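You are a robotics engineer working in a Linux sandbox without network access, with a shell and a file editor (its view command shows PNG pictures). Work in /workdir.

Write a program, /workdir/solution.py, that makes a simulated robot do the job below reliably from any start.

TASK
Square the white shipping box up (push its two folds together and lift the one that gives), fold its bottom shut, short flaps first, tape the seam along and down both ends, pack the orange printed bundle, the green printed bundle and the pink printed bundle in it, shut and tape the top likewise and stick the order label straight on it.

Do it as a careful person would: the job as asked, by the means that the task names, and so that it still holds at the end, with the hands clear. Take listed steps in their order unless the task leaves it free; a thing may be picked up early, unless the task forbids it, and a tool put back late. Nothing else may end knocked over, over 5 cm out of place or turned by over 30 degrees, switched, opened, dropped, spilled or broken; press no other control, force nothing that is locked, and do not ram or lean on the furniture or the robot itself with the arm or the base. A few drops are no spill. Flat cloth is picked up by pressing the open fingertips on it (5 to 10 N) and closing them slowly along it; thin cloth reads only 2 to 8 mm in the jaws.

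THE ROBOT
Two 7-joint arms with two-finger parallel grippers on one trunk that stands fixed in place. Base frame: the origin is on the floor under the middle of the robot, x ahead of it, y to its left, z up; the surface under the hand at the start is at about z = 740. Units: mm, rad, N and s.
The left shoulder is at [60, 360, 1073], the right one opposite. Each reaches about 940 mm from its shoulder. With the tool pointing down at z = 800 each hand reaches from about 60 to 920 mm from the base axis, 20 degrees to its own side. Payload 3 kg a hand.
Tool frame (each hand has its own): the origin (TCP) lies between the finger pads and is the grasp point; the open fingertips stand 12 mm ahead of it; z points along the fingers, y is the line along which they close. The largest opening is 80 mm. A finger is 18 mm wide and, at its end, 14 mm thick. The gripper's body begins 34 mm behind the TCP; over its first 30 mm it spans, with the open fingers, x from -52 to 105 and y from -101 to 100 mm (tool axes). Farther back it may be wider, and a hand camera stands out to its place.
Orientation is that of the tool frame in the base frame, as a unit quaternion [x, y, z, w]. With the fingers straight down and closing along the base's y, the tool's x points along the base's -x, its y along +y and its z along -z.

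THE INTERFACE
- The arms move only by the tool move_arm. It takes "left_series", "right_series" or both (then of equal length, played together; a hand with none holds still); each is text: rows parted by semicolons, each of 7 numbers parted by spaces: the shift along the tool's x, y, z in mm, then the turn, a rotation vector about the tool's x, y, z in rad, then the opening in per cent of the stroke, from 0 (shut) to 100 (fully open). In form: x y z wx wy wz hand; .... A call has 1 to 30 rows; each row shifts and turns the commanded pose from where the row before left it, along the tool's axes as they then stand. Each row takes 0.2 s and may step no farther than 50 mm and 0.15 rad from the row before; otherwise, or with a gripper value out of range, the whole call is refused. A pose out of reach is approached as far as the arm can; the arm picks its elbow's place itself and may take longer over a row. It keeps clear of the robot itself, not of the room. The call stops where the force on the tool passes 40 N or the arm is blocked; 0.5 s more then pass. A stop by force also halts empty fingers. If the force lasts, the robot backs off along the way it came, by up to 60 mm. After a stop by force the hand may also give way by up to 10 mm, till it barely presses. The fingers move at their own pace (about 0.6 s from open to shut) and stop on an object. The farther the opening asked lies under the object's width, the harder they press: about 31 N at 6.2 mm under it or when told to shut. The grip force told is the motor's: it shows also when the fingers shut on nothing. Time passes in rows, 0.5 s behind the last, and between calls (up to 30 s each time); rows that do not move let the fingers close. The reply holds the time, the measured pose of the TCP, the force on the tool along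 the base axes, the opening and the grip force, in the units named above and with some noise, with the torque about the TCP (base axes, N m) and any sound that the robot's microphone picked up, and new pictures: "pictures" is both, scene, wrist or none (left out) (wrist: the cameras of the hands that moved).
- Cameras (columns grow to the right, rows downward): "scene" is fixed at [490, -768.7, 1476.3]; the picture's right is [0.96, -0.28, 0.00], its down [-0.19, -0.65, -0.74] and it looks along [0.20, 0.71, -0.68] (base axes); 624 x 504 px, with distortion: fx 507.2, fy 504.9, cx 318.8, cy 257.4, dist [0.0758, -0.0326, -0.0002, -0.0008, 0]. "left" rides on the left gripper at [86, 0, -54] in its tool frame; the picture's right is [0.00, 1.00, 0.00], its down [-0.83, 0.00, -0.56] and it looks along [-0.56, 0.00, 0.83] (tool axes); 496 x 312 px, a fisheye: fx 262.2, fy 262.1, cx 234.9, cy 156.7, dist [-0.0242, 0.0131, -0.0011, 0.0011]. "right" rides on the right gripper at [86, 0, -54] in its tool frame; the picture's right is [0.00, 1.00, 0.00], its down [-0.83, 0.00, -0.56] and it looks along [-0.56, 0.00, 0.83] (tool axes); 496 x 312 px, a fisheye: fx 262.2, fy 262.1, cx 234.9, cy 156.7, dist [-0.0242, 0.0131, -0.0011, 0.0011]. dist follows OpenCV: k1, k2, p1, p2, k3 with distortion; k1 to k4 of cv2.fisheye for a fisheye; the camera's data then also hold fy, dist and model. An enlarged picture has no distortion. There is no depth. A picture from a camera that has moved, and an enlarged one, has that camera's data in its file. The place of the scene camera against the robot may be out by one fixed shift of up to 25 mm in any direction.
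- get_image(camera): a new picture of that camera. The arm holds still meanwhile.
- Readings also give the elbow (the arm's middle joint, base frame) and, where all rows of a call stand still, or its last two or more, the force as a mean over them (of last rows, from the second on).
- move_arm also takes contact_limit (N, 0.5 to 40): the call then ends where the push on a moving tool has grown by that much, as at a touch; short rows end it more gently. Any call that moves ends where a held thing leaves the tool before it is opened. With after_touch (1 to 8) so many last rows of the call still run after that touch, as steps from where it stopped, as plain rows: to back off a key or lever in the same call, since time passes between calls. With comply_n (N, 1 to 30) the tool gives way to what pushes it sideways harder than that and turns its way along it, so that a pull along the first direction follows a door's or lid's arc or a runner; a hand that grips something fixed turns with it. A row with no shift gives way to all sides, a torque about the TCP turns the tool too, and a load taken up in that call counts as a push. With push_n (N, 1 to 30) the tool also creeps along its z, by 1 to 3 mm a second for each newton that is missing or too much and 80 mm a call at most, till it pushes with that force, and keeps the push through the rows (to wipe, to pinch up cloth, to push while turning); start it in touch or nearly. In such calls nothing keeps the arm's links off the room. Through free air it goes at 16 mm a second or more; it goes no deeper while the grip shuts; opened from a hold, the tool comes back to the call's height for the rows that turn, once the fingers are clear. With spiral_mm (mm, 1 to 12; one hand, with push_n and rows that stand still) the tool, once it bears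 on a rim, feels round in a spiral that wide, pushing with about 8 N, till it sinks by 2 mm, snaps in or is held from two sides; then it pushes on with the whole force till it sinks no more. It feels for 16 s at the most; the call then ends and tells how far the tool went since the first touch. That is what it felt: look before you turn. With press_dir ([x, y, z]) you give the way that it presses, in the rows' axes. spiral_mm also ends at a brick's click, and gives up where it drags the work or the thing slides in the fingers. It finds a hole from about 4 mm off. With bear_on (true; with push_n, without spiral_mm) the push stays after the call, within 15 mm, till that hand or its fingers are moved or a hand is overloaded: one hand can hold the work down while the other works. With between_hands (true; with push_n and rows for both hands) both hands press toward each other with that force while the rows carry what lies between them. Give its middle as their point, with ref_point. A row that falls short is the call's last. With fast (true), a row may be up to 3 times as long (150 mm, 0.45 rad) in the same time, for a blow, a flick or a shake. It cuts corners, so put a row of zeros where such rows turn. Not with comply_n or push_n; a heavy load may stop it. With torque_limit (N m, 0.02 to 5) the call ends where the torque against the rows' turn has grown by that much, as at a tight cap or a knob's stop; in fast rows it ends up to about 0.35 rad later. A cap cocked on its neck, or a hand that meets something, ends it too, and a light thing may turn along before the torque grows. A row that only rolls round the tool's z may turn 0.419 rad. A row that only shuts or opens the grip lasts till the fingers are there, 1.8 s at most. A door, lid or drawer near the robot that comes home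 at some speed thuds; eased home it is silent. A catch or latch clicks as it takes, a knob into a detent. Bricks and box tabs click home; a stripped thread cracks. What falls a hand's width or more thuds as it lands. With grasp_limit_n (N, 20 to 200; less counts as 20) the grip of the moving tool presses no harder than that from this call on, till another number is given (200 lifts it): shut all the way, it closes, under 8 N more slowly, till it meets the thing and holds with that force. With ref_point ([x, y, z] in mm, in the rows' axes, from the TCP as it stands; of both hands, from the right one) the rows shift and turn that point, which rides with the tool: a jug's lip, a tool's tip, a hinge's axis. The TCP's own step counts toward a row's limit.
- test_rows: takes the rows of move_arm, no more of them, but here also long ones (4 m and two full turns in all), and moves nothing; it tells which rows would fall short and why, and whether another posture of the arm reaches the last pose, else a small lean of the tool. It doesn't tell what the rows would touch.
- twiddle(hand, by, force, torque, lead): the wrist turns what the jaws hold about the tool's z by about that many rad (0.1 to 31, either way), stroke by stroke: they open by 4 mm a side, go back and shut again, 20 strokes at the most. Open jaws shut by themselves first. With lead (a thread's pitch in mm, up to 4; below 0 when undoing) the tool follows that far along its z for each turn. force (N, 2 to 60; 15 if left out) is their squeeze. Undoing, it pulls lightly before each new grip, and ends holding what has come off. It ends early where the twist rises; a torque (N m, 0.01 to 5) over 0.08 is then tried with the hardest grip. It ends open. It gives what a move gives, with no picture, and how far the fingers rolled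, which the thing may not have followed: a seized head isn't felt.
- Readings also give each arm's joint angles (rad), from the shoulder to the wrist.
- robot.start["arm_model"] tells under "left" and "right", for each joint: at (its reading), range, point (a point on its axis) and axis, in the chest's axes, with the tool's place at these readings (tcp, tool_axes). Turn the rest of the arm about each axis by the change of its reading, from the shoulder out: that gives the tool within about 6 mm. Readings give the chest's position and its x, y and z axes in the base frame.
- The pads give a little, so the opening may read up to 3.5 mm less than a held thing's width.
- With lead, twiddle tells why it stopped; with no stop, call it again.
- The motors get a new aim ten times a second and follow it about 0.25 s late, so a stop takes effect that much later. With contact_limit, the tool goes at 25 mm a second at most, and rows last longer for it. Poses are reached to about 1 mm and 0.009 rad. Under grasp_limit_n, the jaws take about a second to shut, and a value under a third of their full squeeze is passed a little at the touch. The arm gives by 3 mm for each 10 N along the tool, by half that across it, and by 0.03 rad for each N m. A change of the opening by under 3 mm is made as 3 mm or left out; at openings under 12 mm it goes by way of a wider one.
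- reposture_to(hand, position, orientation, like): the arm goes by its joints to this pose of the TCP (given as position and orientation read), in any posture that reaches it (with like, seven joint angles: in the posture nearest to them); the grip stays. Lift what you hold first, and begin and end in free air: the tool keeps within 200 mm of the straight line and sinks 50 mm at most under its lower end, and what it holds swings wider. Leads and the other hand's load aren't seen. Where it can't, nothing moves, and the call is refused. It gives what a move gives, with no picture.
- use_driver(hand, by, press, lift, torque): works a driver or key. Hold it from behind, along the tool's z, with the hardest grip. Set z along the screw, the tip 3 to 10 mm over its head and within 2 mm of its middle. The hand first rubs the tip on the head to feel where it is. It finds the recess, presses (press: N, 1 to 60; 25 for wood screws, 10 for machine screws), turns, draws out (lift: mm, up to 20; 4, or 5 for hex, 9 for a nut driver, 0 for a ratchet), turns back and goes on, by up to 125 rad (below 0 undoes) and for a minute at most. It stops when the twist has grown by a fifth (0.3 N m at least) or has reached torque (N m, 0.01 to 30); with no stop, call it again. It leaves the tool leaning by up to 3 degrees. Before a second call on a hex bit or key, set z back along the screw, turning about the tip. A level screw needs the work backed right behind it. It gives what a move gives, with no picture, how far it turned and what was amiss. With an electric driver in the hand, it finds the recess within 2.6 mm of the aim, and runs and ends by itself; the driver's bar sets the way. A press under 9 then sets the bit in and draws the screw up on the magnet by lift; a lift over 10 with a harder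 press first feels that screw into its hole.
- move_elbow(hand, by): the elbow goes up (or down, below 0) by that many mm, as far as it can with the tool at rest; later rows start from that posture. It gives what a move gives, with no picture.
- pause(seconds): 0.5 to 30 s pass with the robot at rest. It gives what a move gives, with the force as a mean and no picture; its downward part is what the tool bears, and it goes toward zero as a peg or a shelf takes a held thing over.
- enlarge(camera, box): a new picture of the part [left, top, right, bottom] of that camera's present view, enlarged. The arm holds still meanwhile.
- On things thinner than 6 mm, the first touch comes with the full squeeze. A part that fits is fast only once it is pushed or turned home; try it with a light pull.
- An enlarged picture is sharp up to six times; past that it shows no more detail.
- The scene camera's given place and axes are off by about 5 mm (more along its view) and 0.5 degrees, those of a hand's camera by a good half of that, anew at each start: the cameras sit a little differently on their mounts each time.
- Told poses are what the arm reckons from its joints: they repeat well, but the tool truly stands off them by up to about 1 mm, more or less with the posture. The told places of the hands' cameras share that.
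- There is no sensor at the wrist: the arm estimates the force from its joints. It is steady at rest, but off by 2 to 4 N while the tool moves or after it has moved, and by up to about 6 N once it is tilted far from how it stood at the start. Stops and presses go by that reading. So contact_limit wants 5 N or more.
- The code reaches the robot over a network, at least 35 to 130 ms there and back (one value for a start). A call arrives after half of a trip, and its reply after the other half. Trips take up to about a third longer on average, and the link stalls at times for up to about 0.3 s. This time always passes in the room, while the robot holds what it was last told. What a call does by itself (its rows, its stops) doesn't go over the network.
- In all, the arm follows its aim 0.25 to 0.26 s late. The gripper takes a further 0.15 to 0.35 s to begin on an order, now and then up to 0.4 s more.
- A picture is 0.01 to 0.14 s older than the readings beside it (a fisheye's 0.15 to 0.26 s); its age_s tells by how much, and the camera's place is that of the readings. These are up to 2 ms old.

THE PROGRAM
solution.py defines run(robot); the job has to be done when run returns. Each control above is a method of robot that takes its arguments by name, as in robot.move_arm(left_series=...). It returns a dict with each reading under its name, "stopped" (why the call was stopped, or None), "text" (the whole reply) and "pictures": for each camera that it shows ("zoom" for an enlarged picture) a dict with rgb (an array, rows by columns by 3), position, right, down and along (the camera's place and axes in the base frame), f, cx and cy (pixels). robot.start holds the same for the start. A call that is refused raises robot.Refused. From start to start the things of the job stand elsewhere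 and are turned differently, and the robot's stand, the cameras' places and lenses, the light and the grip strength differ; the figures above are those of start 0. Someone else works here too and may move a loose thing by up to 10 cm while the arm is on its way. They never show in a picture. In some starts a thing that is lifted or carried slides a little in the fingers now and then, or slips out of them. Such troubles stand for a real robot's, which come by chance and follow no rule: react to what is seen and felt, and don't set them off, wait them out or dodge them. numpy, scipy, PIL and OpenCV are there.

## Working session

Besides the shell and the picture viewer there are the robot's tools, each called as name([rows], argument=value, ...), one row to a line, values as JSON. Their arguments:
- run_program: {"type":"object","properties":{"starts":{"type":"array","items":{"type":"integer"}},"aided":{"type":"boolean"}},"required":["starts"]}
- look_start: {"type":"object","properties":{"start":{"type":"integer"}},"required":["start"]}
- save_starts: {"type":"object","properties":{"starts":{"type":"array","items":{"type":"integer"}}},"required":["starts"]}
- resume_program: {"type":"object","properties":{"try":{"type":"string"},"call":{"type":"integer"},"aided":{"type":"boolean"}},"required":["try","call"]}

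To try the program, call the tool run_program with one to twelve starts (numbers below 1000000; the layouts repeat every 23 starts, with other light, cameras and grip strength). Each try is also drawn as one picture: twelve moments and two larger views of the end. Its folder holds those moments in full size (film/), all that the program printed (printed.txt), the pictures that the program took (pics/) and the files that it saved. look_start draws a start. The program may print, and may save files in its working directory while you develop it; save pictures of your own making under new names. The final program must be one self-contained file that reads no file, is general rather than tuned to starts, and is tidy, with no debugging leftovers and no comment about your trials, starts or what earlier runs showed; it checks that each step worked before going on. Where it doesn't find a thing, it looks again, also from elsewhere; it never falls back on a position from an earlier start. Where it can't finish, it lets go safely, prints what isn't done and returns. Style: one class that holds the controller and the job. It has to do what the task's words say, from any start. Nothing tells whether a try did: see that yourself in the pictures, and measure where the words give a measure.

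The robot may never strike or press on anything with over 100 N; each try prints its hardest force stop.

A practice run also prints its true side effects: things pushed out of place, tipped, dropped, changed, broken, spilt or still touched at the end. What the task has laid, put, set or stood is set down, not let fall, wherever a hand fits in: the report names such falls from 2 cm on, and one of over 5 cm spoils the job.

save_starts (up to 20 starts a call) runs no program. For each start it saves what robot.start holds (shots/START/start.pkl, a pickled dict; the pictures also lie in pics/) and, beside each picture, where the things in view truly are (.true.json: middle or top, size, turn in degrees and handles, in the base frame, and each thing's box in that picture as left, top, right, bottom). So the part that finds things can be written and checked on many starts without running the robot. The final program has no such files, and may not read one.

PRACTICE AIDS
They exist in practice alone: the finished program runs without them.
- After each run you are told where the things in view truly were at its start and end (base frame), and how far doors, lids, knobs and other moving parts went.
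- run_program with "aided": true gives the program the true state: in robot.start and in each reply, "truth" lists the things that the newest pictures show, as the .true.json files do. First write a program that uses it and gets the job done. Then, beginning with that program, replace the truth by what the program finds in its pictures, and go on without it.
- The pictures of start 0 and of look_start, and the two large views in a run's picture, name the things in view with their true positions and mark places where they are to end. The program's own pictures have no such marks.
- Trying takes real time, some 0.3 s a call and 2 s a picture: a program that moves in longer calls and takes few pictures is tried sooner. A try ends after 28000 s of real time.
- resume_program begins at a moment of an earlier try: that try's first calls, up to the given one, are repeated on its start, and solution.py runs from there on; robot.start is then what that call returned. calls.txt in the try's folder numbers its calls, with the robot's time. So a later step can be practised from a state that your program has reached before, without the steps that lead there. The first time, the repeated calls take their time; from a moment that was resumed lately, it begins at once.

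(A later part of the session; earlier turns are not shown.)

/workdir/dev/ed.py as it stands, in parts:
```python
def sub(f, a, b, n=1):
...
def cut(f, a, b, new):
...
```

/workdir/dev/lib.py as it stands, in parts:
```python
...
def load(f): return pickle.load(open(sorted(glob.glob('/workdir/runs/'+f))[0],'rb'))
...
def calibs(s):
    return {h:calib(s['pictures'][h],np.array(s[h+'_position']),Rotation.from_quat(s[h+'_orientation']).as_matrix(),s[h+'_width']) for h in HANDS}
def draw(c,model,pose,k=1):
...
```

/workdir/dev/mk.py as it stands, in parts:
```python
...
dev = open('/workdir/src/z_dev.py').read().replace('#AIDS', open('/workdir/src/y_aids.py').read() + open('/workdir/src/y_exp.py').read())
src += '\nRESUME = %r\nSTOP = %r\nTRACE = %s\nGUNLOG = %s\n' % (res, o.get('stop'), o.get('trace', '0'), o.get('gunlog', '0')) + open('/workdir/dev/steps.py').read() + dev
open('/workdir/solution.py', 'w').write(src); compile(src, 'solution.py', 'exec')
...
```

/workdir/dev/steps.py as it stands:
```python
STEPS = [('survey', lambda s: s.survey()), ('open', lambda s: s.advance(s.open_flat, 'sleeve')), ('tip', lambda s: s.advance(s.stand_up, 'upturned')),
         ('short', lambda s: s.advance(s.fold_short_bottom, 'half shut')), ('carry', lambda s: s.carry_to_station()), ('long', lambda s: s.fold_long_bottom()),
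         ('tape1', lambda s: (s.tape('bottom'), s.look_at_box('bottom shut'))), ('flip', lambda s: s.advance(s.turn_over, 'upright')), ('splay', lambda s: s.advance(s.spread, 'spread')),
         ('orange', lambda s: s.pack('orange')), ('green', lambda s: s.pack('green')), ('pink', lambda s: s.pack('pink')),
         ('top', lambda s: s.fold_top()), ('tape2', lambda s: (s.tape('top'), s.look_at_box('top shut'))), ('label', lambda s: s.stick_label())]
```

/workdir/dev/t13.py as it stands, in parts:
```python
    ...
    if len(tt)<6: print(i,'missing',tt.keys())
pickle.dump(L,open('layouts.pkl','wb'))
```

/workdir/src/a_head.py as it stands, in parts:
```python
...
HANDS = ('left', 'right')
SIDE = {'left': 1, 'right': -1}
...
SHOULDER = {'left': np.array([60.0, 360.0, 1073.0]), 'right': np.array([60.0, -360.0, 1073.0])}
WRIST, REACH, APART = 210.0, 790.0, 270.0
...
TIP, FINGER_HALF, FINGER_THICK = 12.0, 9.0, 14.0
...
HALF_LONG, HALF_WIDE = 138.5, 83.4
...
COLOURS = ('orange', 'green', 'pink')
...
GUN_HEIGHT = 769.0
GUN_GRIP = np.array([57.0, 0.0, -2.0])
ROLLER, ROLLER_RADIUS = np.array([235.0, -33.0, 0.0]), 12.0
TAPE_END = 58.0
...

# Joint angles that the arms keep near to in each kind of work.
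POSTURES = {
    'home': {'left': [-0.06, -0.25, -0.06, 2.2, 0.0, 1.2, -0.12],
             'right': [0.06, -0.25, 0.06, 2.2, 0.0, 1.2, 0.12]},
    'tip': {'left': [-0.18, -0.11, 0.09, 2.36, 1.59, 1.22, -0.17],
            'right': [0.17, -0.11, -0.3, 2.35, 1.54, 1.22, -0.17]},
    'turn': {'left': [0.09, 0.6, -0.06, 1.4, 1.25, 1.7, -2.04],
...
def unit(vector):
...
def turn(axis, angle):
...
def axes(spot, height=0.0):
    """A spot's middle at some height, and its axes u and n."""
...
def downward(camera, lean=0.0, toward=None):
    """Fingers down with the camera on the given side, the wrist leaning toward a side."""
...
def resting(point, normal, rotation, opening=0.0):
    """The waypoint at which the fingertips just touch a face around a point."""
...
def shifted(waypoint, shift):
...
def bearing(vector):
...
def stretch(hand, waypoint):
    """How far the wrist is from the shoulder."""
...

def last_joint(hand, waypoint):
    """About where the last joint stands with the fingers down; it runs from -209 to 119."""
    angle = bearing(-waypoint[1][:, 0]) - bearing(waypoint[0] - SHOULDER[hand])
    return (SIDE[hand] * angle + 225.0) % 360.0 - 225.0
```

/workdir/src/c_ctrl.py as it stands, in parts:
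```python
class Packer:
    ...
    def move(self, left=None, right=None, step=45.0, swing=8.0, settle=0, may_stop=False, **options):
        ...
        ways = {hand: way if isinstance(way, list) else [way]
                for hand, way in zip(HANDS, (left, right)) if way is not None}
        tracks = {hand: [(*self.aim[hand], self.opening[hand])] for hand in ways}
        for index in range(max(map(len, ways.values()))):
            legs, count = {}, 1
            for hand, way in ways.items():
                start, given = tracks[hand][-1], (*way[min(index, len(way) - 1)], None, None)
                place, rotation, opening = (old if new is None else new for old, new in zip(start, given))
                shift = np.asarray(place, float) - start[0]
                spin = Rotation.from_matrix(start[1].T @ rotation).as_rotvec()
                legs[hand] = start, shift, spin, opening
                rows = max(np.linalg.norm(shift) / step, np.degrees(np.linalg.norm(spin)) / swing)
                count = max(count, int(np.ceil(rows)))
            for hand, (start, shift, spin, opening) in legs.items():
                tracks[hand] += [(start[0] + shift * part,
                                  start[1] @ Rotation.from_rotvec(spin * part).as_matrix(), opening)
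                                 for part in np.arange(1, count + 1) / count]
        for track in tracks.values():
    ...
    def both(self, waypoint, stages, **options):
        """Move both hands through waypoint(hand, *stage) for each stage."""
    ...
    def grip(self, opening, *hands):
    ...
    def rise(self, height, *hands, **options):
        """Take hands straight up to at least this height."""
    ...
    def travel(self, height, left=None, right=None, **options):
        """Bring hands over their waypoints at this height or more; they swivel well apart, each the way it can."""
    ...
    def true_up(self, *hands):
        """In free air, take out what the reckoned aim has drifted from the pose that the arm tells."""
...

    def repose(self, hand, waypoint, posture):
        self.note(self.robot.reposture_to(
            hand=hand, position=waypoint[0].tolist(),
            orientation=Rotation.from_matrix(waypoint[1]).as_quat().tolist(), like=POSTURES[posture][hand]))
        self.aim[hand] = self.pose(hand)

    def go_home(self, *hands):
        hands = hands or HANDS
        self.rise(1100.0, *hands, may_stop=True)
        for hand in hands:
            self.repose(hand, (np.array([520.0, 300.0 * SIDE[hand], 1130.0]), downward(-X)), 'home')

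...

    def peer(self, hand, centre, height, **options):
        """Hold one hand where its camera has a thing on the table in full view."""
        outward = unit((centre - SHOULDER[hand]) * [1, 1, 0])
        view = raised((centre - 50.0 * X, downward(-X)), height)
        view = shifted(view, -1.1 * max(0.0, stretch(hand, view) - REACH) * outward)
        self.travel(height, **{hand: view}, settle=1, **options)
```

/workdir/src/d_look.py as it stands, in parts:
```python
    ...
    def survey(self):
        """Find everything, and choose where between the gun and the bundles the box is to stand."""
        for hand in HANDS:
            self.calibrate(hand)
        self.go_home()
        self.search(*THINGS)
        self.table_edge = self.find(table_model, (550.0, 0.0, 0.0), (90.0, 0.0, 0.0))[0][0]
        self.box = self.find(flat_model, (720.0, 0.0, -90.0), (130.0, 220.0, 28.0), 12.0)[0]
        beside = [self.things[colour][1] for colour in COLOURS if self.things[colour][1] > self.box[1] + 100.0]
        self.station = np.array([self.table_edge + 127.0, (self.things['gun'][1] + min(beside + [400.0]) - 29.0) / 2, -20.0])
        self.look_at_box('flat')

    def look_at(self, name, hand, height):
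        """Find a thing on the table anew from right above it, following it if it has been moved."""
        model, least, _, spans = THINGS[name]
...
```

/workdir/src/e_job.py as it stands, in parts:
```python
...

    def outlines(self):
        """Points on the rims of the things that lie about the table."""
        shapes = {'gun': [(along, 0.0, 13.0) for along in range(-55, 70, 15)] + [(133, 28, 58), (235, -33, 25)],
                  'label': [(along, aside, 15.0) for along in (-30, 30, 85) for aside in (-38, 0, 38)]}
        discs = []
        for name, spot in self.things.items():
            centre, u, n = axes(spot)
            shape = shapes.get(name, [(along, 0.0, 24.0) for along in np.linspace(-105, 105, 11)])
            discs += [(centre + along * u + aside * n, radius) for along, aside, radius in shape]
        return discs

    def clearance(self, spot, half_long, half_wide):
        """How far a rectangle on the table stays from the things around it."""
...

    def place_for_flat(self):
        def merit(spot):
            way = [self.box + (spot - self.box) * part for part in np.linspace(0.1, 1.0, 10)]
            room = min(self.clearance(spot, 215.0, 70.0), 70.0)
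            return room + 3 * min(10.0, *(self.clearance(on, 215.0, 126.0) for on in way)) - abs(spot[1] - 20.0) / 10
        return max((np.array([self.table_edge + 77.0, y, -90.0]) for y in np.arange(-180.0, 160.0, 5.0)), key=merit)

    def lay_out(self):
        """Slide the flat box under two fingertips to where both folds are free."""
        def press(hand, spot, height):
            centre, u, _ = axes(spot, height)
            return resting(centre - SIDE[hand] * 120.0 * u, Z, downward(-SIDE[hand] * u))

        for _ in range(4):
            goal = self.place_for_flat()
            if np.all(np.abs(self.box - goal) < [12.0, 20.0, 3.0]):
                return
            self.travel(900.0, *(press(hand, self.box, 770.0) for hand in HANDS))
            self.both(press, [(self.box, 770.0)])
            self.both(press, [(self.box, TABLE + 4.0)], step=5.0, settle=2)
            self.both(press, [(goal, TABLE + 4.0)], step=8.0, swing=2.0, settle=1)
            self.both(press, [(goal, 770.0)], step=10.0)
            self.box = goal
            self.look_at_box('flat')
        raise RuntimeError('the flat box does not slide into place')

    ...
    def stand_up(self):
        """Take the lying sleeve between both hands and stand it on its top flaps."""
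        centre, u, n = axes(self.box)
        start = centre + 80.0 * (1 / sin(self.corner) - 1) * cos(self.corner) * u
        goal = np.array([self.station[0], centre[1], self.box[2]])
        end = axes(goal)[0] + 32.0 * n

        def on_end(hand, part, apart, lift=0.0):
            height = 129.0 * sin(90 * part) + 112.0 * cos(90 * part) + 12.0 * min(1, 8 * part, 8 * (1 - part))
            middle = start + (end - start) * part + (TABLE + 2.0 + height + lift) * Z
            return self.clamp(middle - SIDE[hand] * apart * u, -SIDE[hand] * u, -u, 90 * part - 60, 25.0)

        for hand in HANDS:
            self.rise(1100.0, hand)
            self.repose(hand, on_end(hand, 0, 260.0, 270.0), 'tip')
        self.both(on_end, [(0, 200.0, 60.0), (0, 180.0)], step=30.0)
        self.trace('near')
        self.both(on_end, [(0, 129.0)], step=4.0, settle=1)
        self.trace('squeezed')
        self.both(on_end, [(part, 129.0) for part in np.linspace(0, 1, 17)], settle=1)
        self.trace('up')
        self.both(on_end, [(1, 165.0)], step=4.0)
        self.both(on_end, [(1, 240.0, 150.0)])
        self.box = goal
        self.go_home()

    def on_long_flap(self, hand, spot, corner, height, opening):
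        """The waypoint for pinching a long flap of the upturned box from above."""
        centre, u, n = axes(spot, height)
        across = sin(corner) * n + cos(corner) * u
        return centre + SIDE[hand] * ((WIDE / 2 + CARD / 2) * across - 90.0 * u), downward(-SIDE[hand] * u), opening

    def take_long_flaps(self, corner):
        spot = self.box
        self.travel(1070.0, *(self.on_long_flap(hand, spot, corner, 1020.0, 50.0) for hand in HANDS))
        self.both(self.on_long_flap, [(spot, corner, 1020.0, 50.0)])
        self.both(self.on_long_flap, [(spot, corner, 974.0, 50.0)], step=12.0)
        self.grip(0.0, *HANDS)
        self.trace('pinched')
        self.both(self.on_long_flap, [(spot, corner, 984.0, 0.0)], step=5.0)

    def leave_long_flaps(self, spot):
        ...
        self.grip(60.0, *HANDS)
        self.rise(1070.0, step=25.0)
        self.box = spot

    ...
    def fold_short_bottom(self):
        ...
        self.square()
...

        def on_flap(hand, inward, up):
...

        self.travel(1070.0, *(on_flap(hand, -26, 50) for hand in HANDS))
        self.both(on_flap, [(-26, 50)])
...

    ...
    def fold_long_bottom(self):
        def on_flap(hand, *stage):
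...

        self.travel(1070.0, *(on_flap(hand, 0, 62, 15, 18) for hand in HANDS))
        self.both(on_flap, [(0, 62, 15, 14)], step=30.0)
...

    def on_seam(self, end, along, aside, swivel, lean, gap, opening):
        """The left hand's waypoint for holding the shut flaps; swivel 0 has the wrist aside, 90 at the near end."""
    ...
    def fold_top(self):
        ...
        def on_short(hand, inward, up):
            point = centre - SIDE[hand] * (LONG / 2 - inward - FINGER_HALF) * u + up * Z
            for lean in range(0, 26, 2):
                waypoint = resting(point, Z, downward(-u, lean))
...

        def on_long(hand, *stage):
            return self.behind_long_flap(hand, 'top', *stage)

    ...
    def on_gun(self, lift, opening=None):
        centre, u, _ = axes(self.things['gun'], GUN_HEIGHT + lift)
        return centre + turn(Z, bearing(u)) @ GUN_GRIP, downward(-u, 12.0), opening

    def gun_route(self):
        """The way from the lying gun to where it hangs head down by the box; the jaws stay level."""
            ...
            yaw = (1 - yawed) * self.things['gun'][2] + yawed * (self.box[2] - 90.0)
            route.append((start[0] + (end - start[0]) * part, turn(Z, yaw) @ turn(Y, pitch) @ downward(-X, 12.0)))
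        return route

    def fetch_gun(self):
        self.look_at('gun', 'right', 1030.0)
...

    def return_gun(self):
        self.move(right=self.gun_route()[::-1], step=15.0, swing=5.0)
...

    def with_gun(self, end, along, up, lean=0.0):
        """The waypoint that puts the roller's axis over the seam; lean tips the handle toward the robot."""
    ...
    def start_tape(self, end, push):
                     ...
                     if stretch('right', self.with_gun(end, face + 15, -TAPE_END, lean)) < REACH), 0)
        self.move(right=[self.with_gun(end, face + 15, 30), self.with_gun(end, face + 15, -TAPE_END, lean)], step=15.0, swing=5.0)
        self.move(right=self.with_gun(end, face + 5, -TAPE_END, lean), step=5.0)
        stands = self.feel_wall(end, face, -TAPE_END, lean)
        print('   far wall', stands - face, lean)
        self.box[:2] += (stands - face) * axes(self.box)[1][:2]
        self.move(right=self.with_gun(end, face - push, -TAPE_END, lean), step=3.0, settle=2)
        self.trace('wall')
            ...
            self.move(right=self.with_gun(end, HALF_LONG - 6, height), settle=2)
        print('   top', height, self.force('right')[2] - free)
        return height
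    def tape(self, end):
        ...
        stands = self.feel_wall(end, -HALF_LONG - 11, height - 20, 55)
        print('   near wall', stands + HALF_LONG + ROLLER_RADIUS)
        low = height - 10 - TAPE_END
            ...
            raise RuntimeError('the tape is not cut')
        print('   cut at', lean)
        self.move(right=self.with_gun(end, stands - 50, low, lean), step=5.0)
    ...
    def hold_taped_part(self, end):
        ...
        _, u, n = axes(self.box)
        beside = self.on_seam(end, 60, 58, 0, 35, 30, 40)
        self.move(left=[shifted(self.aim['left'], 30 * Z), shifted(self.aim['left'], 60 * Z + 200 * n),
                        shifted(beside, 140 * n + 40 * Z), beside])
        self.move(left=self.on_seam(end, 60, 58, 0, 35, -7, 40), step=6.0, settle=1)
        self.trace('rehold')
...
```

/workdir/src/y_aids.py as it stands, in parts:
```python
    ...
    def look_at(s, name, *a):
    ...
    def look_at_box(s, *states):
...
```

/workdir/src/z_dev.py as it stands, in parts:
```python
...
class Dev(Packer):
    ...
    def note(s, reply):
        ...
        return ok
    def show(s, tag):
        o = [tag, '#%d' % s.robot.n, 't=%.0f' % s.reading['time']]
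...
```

```bash
cd /workdir/dev; python3 - <<'E'
from ed import *
cut('e',"    def outlines(self):","    def place_for_flat",'''    def clearance(self, spot, half_long, half_wide, *names):
        """How far a rectangle on the table stays from these things, or from all."""
        places, radii = [], []
        for name in names or self.things:
            centre, u, n = axes(self.things[name])
            for along, aside, radius in FOOTPRINTS[name]:
                places.append(centre + along * u + aside * n)
                radii.append(radius)
        centre, u, n = axes(spot)
        beyond = np.abs((places - centre) @ np.column_stack([u, n])) - [half_long, half_wide]
        return np.min(np.linalg.norm(np.maximum(beyond, 0.0), axis=1) + np.minimum(beyond.max(1), 0.0) - radii)

''')
sub('a','''# Joint angles that''','''# What each thing covers of the table, as discs (along, aside, radius); the label's includes its feeder.
FOOTPRINTS = {
    'gun': [(along, 0.0, 13.0) for along in range(-55, 70, 15)] + [(131.0, 26.0, 57.0), (235.0, -33.0, 25.0)],
    'label': [(along, aside, 0.0) for along in range(-36, 90, 20) for aside in (-59.0, 59.0)]
             + [(-57.0, aside, 0.0) for aside in (-38.0, 0.0, 38.0)],
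    **{colour: [(along, 0.0, 24.0) for along in range(-105, 106, 21)] for colour in COLOURS},
}

# Joint angles that''')
sub('a',"GUN_GRIP = np.array([57.0, 0.0, -2.0])","GUN_GRIP, GUN_LEAN = np.array([57.0, 0.0, -2.0]), 15.0")
sub('e',"downward(-u, 12.0), opening","downward(-u, GUN_LEAN), opening")
sub('e',"downward(-X, 12.0)","downward(-X, GUN_LEAN)",0)
sub('e',"room = min(self.clearance(spot, 215.0, 70.0), 70.0)","room = min(self.clearance(spot, 215.0, 70.0), 55.0)")
sub('e',"goal = np.array([self.station[0], centre[1], self.box[2]])","goal = np.array([self.table_edge + 97.0, np.clip(-10.0, centre[1] - 60.0, centre[1] + 60.0), self.box[2]])")
sub('d',"self.table_edge + 127.0,","min(self.table_edge + 127.0, 695.0),")
sub('e',"- 90.0 * u), downward(-SIDE[hand] * u), opening","- 90.0 * u), downward(-SIDE[hand] * u, 10.0), opening")
sub('e',"""        self.travel(1070.0, *(self.on_long_flap(hand, spot, corner, 1020.0, 50.0) for hand in HANDS))
        self.both(self.on_long_flap, [(spot, corner, 1020.0, 50.0)])
""","""        self.move(*(shifted(self.aim[hand], (1040.0 - self.aim[hand][0][2]) * Z) for hand in HANDS))
        self.travel(1040.0, *(self.on_long_flap(hand, spot, corner, 1040.0, 50.0) for hand in HANDS))
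""")
sub('e',"self.rise(1070.0, step=25.0)","self.rise(1040.0, step=25.0)")
cut('e',"    def fetch_gun(self):","    def return_gun",'''    def make_room_at_gun(self):
        """If the label feeder is in the hand's way, slide the gun a little by the top of its handle."""
        centre, u, _ = axes(self.things['gun'])
        shifts = [distance * turn(Z, angle) @ u for distance in range(0, 40, 4) for angle in (90, 120, 150, 180)]
        shift = next((shift for shift in shifts
                      if self.clearance([*(centre + 48.0 * u + shift)[:2], bearing(u)], 33.0, 101.0, 'label') > 5.0), None)
        if shift is None:
            raise RuntimeError('there is no room for the hand at the tape gun')
        if not shift.any():
            return
        top = self.on_gun(18.0)[0], downward(-u), 70.0
        self.travel(900.0, right=top)
        self.move(right=shifted(top, 40.0 * Z))
        self.move(right=top, step=8.0, settle=1)
        self.grip(0.0, 'right')
        self.move(right=shifted(top[:2], shift + 4.0 * unit(shift)), step=4.0, settle=1, may_stop=True)
        self.grip(70.0, 'right')
        self.things['gun'][:2] += shift[:2]
        self.look_at('gun', 'right', 1030.0)

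    def fetch_gun(self):
        self.look_at('gun', 'right', 1030.0)
        self.make_room_at_gun()
        self.travel(900.0, right=self.on_gun(0.0, 70.0))
        self.move(right=self.on_gun(50.0))
        self.move(right=self.on_gun(0.0), step=10.0, settle=1)
        self.trace('at gun', False)
        self.grip(0.0, 'right')
        in_hand = downward(-X, GUN_LEAN).T
        self.held = in_hand @ (ROLLER - GUN_GRIP), in_hand
        self.move(right=self.gun_route(), step=15.0, swing=5.0, settle=1)
        self.true_up('right')

''')
E
cat > dry.py <<'E'
from lib import *
exec(open('steps.py').read())
L=pickle.load(open('layouts.pkl','rb'))
class Dry(Packer):
    def __init__(s,l):
        class R: start={**{h+'_position':[520,300*SIDE[h],1130] for h in HANDS},**{h+'_orientation':[0,1,0,0] for h in HANDS}}
        super().__init__(R); s.l=l; s.worst={}; s.things={k:v.copy() for k,v in l['things'].items()}; s.f=0
    def pose(s,h): return s.aim[h] if hasattr(s,'aim') else super().pose(h)
    def force(s,h): s.f+=3; return np.array([0,0,s.f])
    def trace(s,*a): pass
    def wait(s,t): pass
    def calibrate(s,h): pass
    def search(s,*a): pass
    def look(s,*a): pass
    def find(s,model,spot,*a,**k):
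        if model is table_model: return [s.l['edge']],0,1
        if model is flat_model and s.box is None: return s.l['box'].copy(),0,1
        return np.array(spot,float), 65. if model is sleeve_model else 90., 1-0.001*(s.f:=0) if 0 else 1.
    def look_at_held_gun(s,*a): pass
    look_at_held_bundle=look_at_held_label=look_at_label=look_into_box=look_at_held_gun
    def feel_wall(s,end,along,up,lean): return along
    def check(s,h,w):
        k=(sys._getframe(2).f_code.co_name,sys._getframe(3).f_code.co_name,sys._getframe(4).f_code.co_name); k=next((x for x in k if x not in ('move','both','travel','rise','hover','peer','grip')),k[-1])
        st=stretch(h,w)
        if st>s.worst.get((k,h[0]),798): s.worst[k,h[0]]=round(st)
    def repose(s,h,w,p): s.check(h,w); s.aim[h]=(np.array(w[0],float),w[1])
    def move(s,left=None,right=None,**k):
        s.heard+='rip snap'
        for h,way in zip(HANDS,(left,right)):
            if way is None: continue
            for w in way if isinstance(way,list) else [way]:
                s.aim[h]=tuple(o if n is None else np.array(n,float) for o,n in zip(s.aim[h],w)); s.check(h,s.aim[h])
        return True
for i,l in L.items():
    if i in (9,15): continue
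    p=Dry(l)
    for n,f in STEPS: f(p)
    print(i,*['%s:%s%d'%(k,h,v) for (k,h),v in p.worst.items()], (p.things['gun']-l['things']['gun'])[:2].round())
E
sed -i 's/, 1-0.001\*(s.f:=0) if 0 else 1\./, 1./' dry.py; python3 dry.py
```

```text
   far wall 0.0 -20
   top 13.600000000000001 12
   near wall 1.0
   cut at 45
   far wall 0.0 -18
   top 13.600000000000001 12
   near wall 1.0
   cut at 45
0 [-24.  -1.]
   far wall 0.0 -18
   top 13.600000000000001 12
   near wall 1.0
   cut at 45
   far wall 0.0 -18
   top 13.600000000000001 12
   near wall 1.0
   cut at 45
1 look_at_box:l821 fold_long_bottom:l821 take_over_flaps:l801 hold_taped_part:l804 leave_box_top:l803 [0. 4.]
   far wall 0.0 -20
   top 13.600000000000001 12
   near wall 1.0
   cut at 45
   far wall 0.0 -20
   top 13.600000000000001 12
   near wall 1.0
   cut at 45
2 [0. 0.]
   far wall 0.0 -20
   top 13.600000000000001 12
   near wall 1.0
   cut at 45
   far wall 0.0 -18
   top 13.600000000000001 12
   near wall 1.0
   cut at 45
3 pick_bundle:r807 [0. 4.]
   far wall 0.0 -18
   top 13.600000000000001 12
   near wall 1.0
   cut at 45
   far wall 0.0 -16
   top 13.600000000000001 12
   near wall 1.0
   cut at 45
4 look_at_box:r801 [-4.  7.]
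   far wall 0.0 -8
   top 13.600000000000001 12
   near wall 1.0
   cut at 45
   far wall 0.0 -8
   top 13.600000000000001 12
   near wall 1.0
   cut at 45
5 look_at_box:l822 look_at_box:r800 fold_long_bottom:l823 take_over_flaps:l813 hold_taped_part:l826 leave_box_top:l814 turn_over:l799 spread:l799 go_home:l799 pick_bundle:l798 fold_top:l803 [0. 0.]
   far wall 0.0 -8
   top 13.600000000000001 12
   near wall 1.0
   cut at 45
   far wall 0.0 -8
   top 13.600000000000001 12
   near wall 1.0
   cut at 45
6 look_at_box:l805 look_at_box:r808 fold_long_bottom:l809 take_over_flaps:l799 hold_taped_part:l819 leave_box_top:l801 [-24.  -1.]
   far wall 0.0 -8
   top 13.600000000000001 12
   near wall 1.0
   cut at 45
   far wall 0.0 -6
   top 13.600000000000001 12
   near wall 1.0
   cut at 45
7 look_at_box:r820 fetch_gun:r804 hold_taped_part:l813 return_gun:r804 [0. 0.]
   far wall 0.0 -20
   top 13.600000000000001 12
   near wall 1.0
   cut at 45
   far wall 0.0 -18
   top 13.600000000000001 12
   near wall 1.0
   cut at 45
8 [0. 0.]
   far wall 0.0 -18
   top 13.600000000000001 12
   near wall 1.0
   cut at 45
   far wall 0.0 -18
   top 13.600000000000001 12
   near wall 1.0
   cut at 45
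10 [-2. 20.]
   far wall 0.0 -20
   top 13.600000000000001 12
   near wall 1.0
   cut at 45
   far wall 0.0 -18
   top 13.600000000000001 12
   near wall 1.0
   cut at 45
11 [0. 0.]
   far wall 0.0 -8
   top 13.600000000000001 12
   near wall 1.0
   cut at 45
   far wall 0.0 -8
   top 13.600000000000001 12
   near wall 1.0
   cut at 45
12 look_at_box:l826 look_at_box:r799 fold_long_bottom:l827 take_over_flaps:l816 hold_taped_part:l828 leave_box_top:l818 turn_over:l803 spread:l803 go_home:l803 fold_top:l805 [0. 0.]
   far wall 0.0 -20
   top 13.600000000000001 12
   near wall 1.0
   cut at 45
   far wall 0.0 -18
   top 13.600000000000001 12
   near wall 1.0
   cut at 45
13 [-24.  -1.]
   far wall 0.0 -8
   top 13.600000000000001 12
   near wall 1.0
   cut at 45
   far wall 0.0 -8
   top 13.600000000000001 12
   near wall 1.0
   cut at 45
14 look_at_box:l821 look_at_box:r801 fold_long_bottom:l822 take_over_flaps:l811 hold_taped_part:l826 leave_box_top:l813 fold_top:l802 [-24.  -1.]
   far wall 0.0 -8
   top 13.600000000000001 12
   near wall 1.0
   cut at 45
   far wall 0.0 -8
   top 13.600000000000001 12
   near wall 1.0
   cut at 45
16 look_at_box:l853 fold_long_bottom:l853 take_over_flaps:l837 make_room_at_gun:r805 look_at:r818 fetch_gun:r800 hold_taped_part:l841 leave_box_top:l840 return_gun:r800 turn_over:l830 spread:l830 go_home:l830 fold_top:l828 [ 2. 24.]
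   far wall 0.0 -8
   top 13.600000000000001 12
   near wall 1.0
   cut at 45
   far wall 0.0 -8
   top 13.600000000000001 12
   near wall 1.0
   cut at 45
17 look_at_box:l833 fold_long_bottom:l833 take_over_flaps:l821 hold_taped_part:l831 leave_box_top:l823 turn_over:l810 spread:l810 go_home:l810 fold_top:l810 [-3. 12.]
   far wall 0.0 -8
   top 13.600000000000001 12
   near wall 1.0
   cut at 45
   far wall 0.0 -6
   top 13.600000000000001 12
   near wall 1.0
   cut at 45
18 look_at_box:r820 fetch_gun:r798 hold_taped_part:l813 return_gun:r798 [0. 0.]
   far wall 0.0 -8
   top 13.600000000000001 12
   near wall 1.0
   cut at 45
   far wall 0.0 -8
   top 13.600000000000001 12
   near wall 1.0
   cut at 45
19 look_at_box:l818 look_at_box:r802 fold_long_bottom:l819 take_over_flaps:l809 hold_taped_part:l824 leave_box_top:l811 pick_bundle:l799 fold_top:l800 [0. 0.]
```

```bash
cd /workdir/dev; python3 - <<'E'
from ed import *
sub('a','''def last_joint(''','''def reaching(hand, place, rotation):
    """A pose, leaned about its fingertips toward the shoulder as far as the arm needs to get there."""
    tip = place + TIP * rotation[:, 2]
    for lean in range(25):
        leaned = turn(np.cross(Z, SHOULDER[hand] - tip), lean) @ rotation
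        if stretch(hand, (tip - TIP * leaned[:, 2], leaned)) < REACH + 6.0:
            break
    return tip - TIP * leaned[:, 2], leaned


def last_joint(''')
sub('c',"""                shift = np.asarray(place, float) - start[0]
""","""                place, rotation = reaching(hand, np.asarray(place, float), rotation)
                shift = place - start[0]
""")
cut('c',"    def repose(","    def go_home",'''    def repose(self, hand, waypoint, posture):
        place, rotation = reaching(hand, *waypoint[:2])
        self.note(self.robot.reposture_to(hand=hand, position=place.tolist(), like=POSTURES[posture][hand],
                                          orientation=Rotation.from_matrix(rotation).as_quat().tolist()))
        self.aim[hand] = self.pose(hand)

''')
cut('c',"        outward = unit((centre","\n\n",'''        self.travel(height, **{hand: (centre - 50.0 * X, downward(-X))}, settle=1)''')
sub('c',"def peer(self, hand, centre, height, **options)","def peer(self, hand, centre, height)")
cut('d',"        beside = [self.things","        self.look_at_box('flat')",'''        beside = [self.things[colour][1] for colour in COLOURS if self.things[colour][1] > self.box[1] + 100.0]
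        right, left = self.things['gun'][1] + 243.0, min(beside + [400.0]) - 272.0
        middle = (right + left) / 2
        self.station = np.array([np.clip(655.0, self.table_edge + 110.0, self.table_edge + 130.0),
                                 np.clip(-50.0, min(right, middle), max(left, middle)), -20.0])
''')
sub('e',"self.on_seam(end, 60, 58, 0, 35, 30, 40)","self.on_seam(end, 10, 58, 0, 35, 30, 20)")
sub('e',"self.on_seam(end, 60, 58, 0, 35, -7, 40)","self.on_seam(end, 10, 58, 0, 35, -7, 20)")
sub('e',"self.travel(1070.0, *(on_flap(hand, 0, 62, 15, 18)","self.travel(1040.0, *(on_flap(hand, 0, 62, 15, 18)")
sub('e',"self.travel(1070.0, *(on_flap(hand, -26, 50)","self.travel(1040.0, *(on_flap(hand, -26, 50)")
cut('e',"            for lean in range(0, 26, 2):","        def on_long(","""            return resting(point, Z, reaching(hand, point + TIP * Z, downward(-u))[1])

""")
s=open('dry.py').read()
s=s.replace("""        st=stretch(h,w)
        if st>s.worst.get((k,h[0]),798): s.worst[k,h[0]]=round(st)""","""        st=np.degrees(Rotation.from_matrix(reaching(h,*w[:2])[1].T@w[1]).magnitude())
        if st>s.worst.get((k,h[0]),2.5): s.worst[k,h[0]]=round(st)""").replace("for i,l in L.items():","_p=print\ndef print(*a):\n    if not str(a[0]).startswith('  '): _p(*a)\nfor i,l in L.items():").replace("print(i,*","print(i,p.station[:2].round(),*")
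open('dry.py','w').write(s)
E
python3 dry.py
```

```text
   far wall 0.0 -20
   top 13.600000000000001 12
   near wall 1.0
   cut at 45
   far wall 0.0 -18
   top 13.600000000000001 12
   near wall 1.0
   cut at 45
0 [655. -50.] [-24.  -1.]
   far wall 0.0 -20
   top 13.600000000000001 12
   near wall 1.0
   cut at 45
   far wall 0.0 -18
   top 13.600000000000001 12
   near wall 1.0
   cut at 45
1 [ 655. -127.] look_at_box:l3 fold_long_bottom:l3 [0. 4.]
   far wall 0.0 -20
   top 13.600000000000001 12
   near wall 1.0
   cut at 45
   far wall 0.0 -18
   top 13.600000000000001 12
   near wall 1.0
   cut at 45
2 [655. -50.] [0. 0.]
   far wall 0.0 -20
   top 13.600000000000001 12
   near wall 1.0
   cut at 45
   far wall 0.0 -18
   top 13.600000000000001 12
   near wall 1.0
   cut at 45
3 [655. -50.] pick_bundle:r5 [0. 4.]
   far wall 0.0 -20
   top 13.600000000000001 12
   near wall 1.0
   cut at 45
   far wall 0.0 -18
   top 13.600000000000001 12
   near wall 1.0
   cut at 45
4 [655.  -5.] [-4.  7.]
   far wall 0.0 -10
   top 13.600000000000001 12
   near wall 1.0
   cut at 45
   far wall 0.0 -10
   top 13.600000000000001 12
   near wall 1.0
   cut at 45
5 [687. -56.] look_at:l5 pick_bundle:l5 [0. 0.]
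   far wall 0.0 -12
   top 13.600000000000001 12
   near wall 1.0
   cut at 45
   far wall 0.0 -10
   top 13.600000000000001 12
   near wall 1.0
   cut at 45
6 [685. -50.] [-24.  -1.]
   far wall 0.0 -12
   top 13.600000000000001 12
   near wall 1.0
   cut at 45
   far wall 0.0 -10
   top 13.600000000000001 12
   near wall 1.0
   cut at 45
7 [685. -47.] look_at:r3 peel_label:r3 [0. 0.]
   far wall 0.0 -20
   top 13.600000000000001 12
   near wall 1.0
   cut at 45
   far wall 0.0 -18
   top 13.600000000000001 12
   near wall 1.0
   cut at 45
8 [655. -50.] [0. 0.]
   far wall 0.0 -20
   top 13.600000000000001 12
   near wall 1.0
   cut at 45
   far wall 0.0 -18
   top 13.600000000000001 12
   near wall 1.0
   cut at 45
10 [655. -27.] [-2. 20.]
   far wall 0.0 -20
   top 13.600000000000001 12
   near wall 1.0
   cut at 45
   far wall 0.0 -18
   top 13.600000000000001 12
   near wall 1.0
   cut at 45
11 [655. -50.] [0. 0.]
   far wall 0.0 -12
   top 13.600000000000001 12
   near wall 1.0
   cut at 45
   far wall 0.0 -10
   top 13.600000000000001 12
   near wall 1.0
   cut at 45
12 [687. -82.] look_at_box:l4 fold_long_bottom:l4 [0. 0.]
   far wall 0.0 -20
   top 13.600000000000001 12
   near wall 1.0
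   cut at 45
   far wall 0.0 -18
   top 13.600000000000001 12
   near wall 1.0
   cut at 45
13 [655. -57.] [-24.  -1.]
   far wall 0.0 -10
   top 13.600000000000001 12
   near wall 1.0
   cut at 45
   far wall 0.0 -10
   top 13.600000000000001 12
   near wall 1.0
   cut at 45
14 [687. -50.] [-24.  -1.]
   far wall 0.0 -12
   top 13.600000000000001 12
   near wall 1.0
   cut at 45
   far wall 0.0 -10
   top 13.600000000000001 12
   near wall 1.0
   cut at 45
16 [ 687. -113.] look_at_box:l8 fold_long_bottom:l8 take_over_flaps:l5 make_room_at_gun:r3 look_at:r6 look_at:l8 pick_bundle:l8 [ 2. 24.]
   far wall 0.0 -12
   top 13.600000000000001 12
   near wall 1.0
   cut at 45
   far wall 0.0 -10
   top 13.600000000000001 12
   near wall 1.0
   cut at 45
17 [685. -70.] look_at_box:l3 fold_long_bottom:l3 [-3. 12.]
   far wall 0.0 -10
   top 13.600000000000001 12
   near wall 1.0
   cut at 45
   far wall 0.0 -10
   top 13.600000000000001 12
   near wall 1.0
   cut at 45
18 [687. -50.] [0. 0.]
   far wall 0.0 -12
   top 13.600000000000001 12
   near wall 1.0
   cut at 45
   far wall 0.0 -10
   top 13.600000000000001 12
   near wall 1.0
   cut at 45
19 [686. -62.] look_at:l10 pick_bundle:l10 [0. 0.]
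```

```bash
cd /workdir/dev; python3 - <<'E'
from ed import *
sub('e',"print('   far wall', stands - face, lean)","self.log('far wall', stands - face, lean)")
sub('e',"print('   top', height, self.force('right')[2] - free)","self.log('top', height)")
sub('e',"print('   near wall', stands + HALF_LONG + ROLLER_RADIUS)","self.log('near wall', stands + HALF_LONG + ROLLER_RADIUS)")
sub('e',"print('   cut at', lean)","self.log('cut at', lean)")
sub('z',"    def show(s, tag):","    def log(s, *a): print('  ', *['%.1f' % v if isinstance(v, float) else v for v in a], end=';')\n    def show(s, tag):")
sub('e',"""        self.move(right=[self.with_gun(end, face + 15, 30), self.with_gun(end, face + 15, -TAPE_END, lean)], step=15.0, swing=5.0)
        self.move(right=self.with_gun(end, face + 5, -TAPE_END, lean), step=5.0)
        stands = self.feel_wall(end, face, -TAPE_END, lean)
""","""        low = max(-TAPE_END, -42.0 + 0.85 * lean)
        self.move(right=[self.with_gun(end, face + 15, 30), self.with_gun(end, face + 15, low, lean)], step=15.0, swing=5.0)
        self.move(right=self.with_gun(end, face + 5, low, lean), step=5.0)
        stands = self.feel_wall(end, face, low, lean)
""")
sub('e',"self.with_gun(end, face - push, -TAPE_END, lean)","self.with_gun(end, face - push, low, lean)")
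s=open('dry.py').read().replace("    def trace(s,*a): pass\n","    def trace(s,*a): pass\n    log=trace\n"); open('dry.py','w').write(s)
E
cd ..; python3 dev/mk.py gunlog=1
```

```text
(no output)
```

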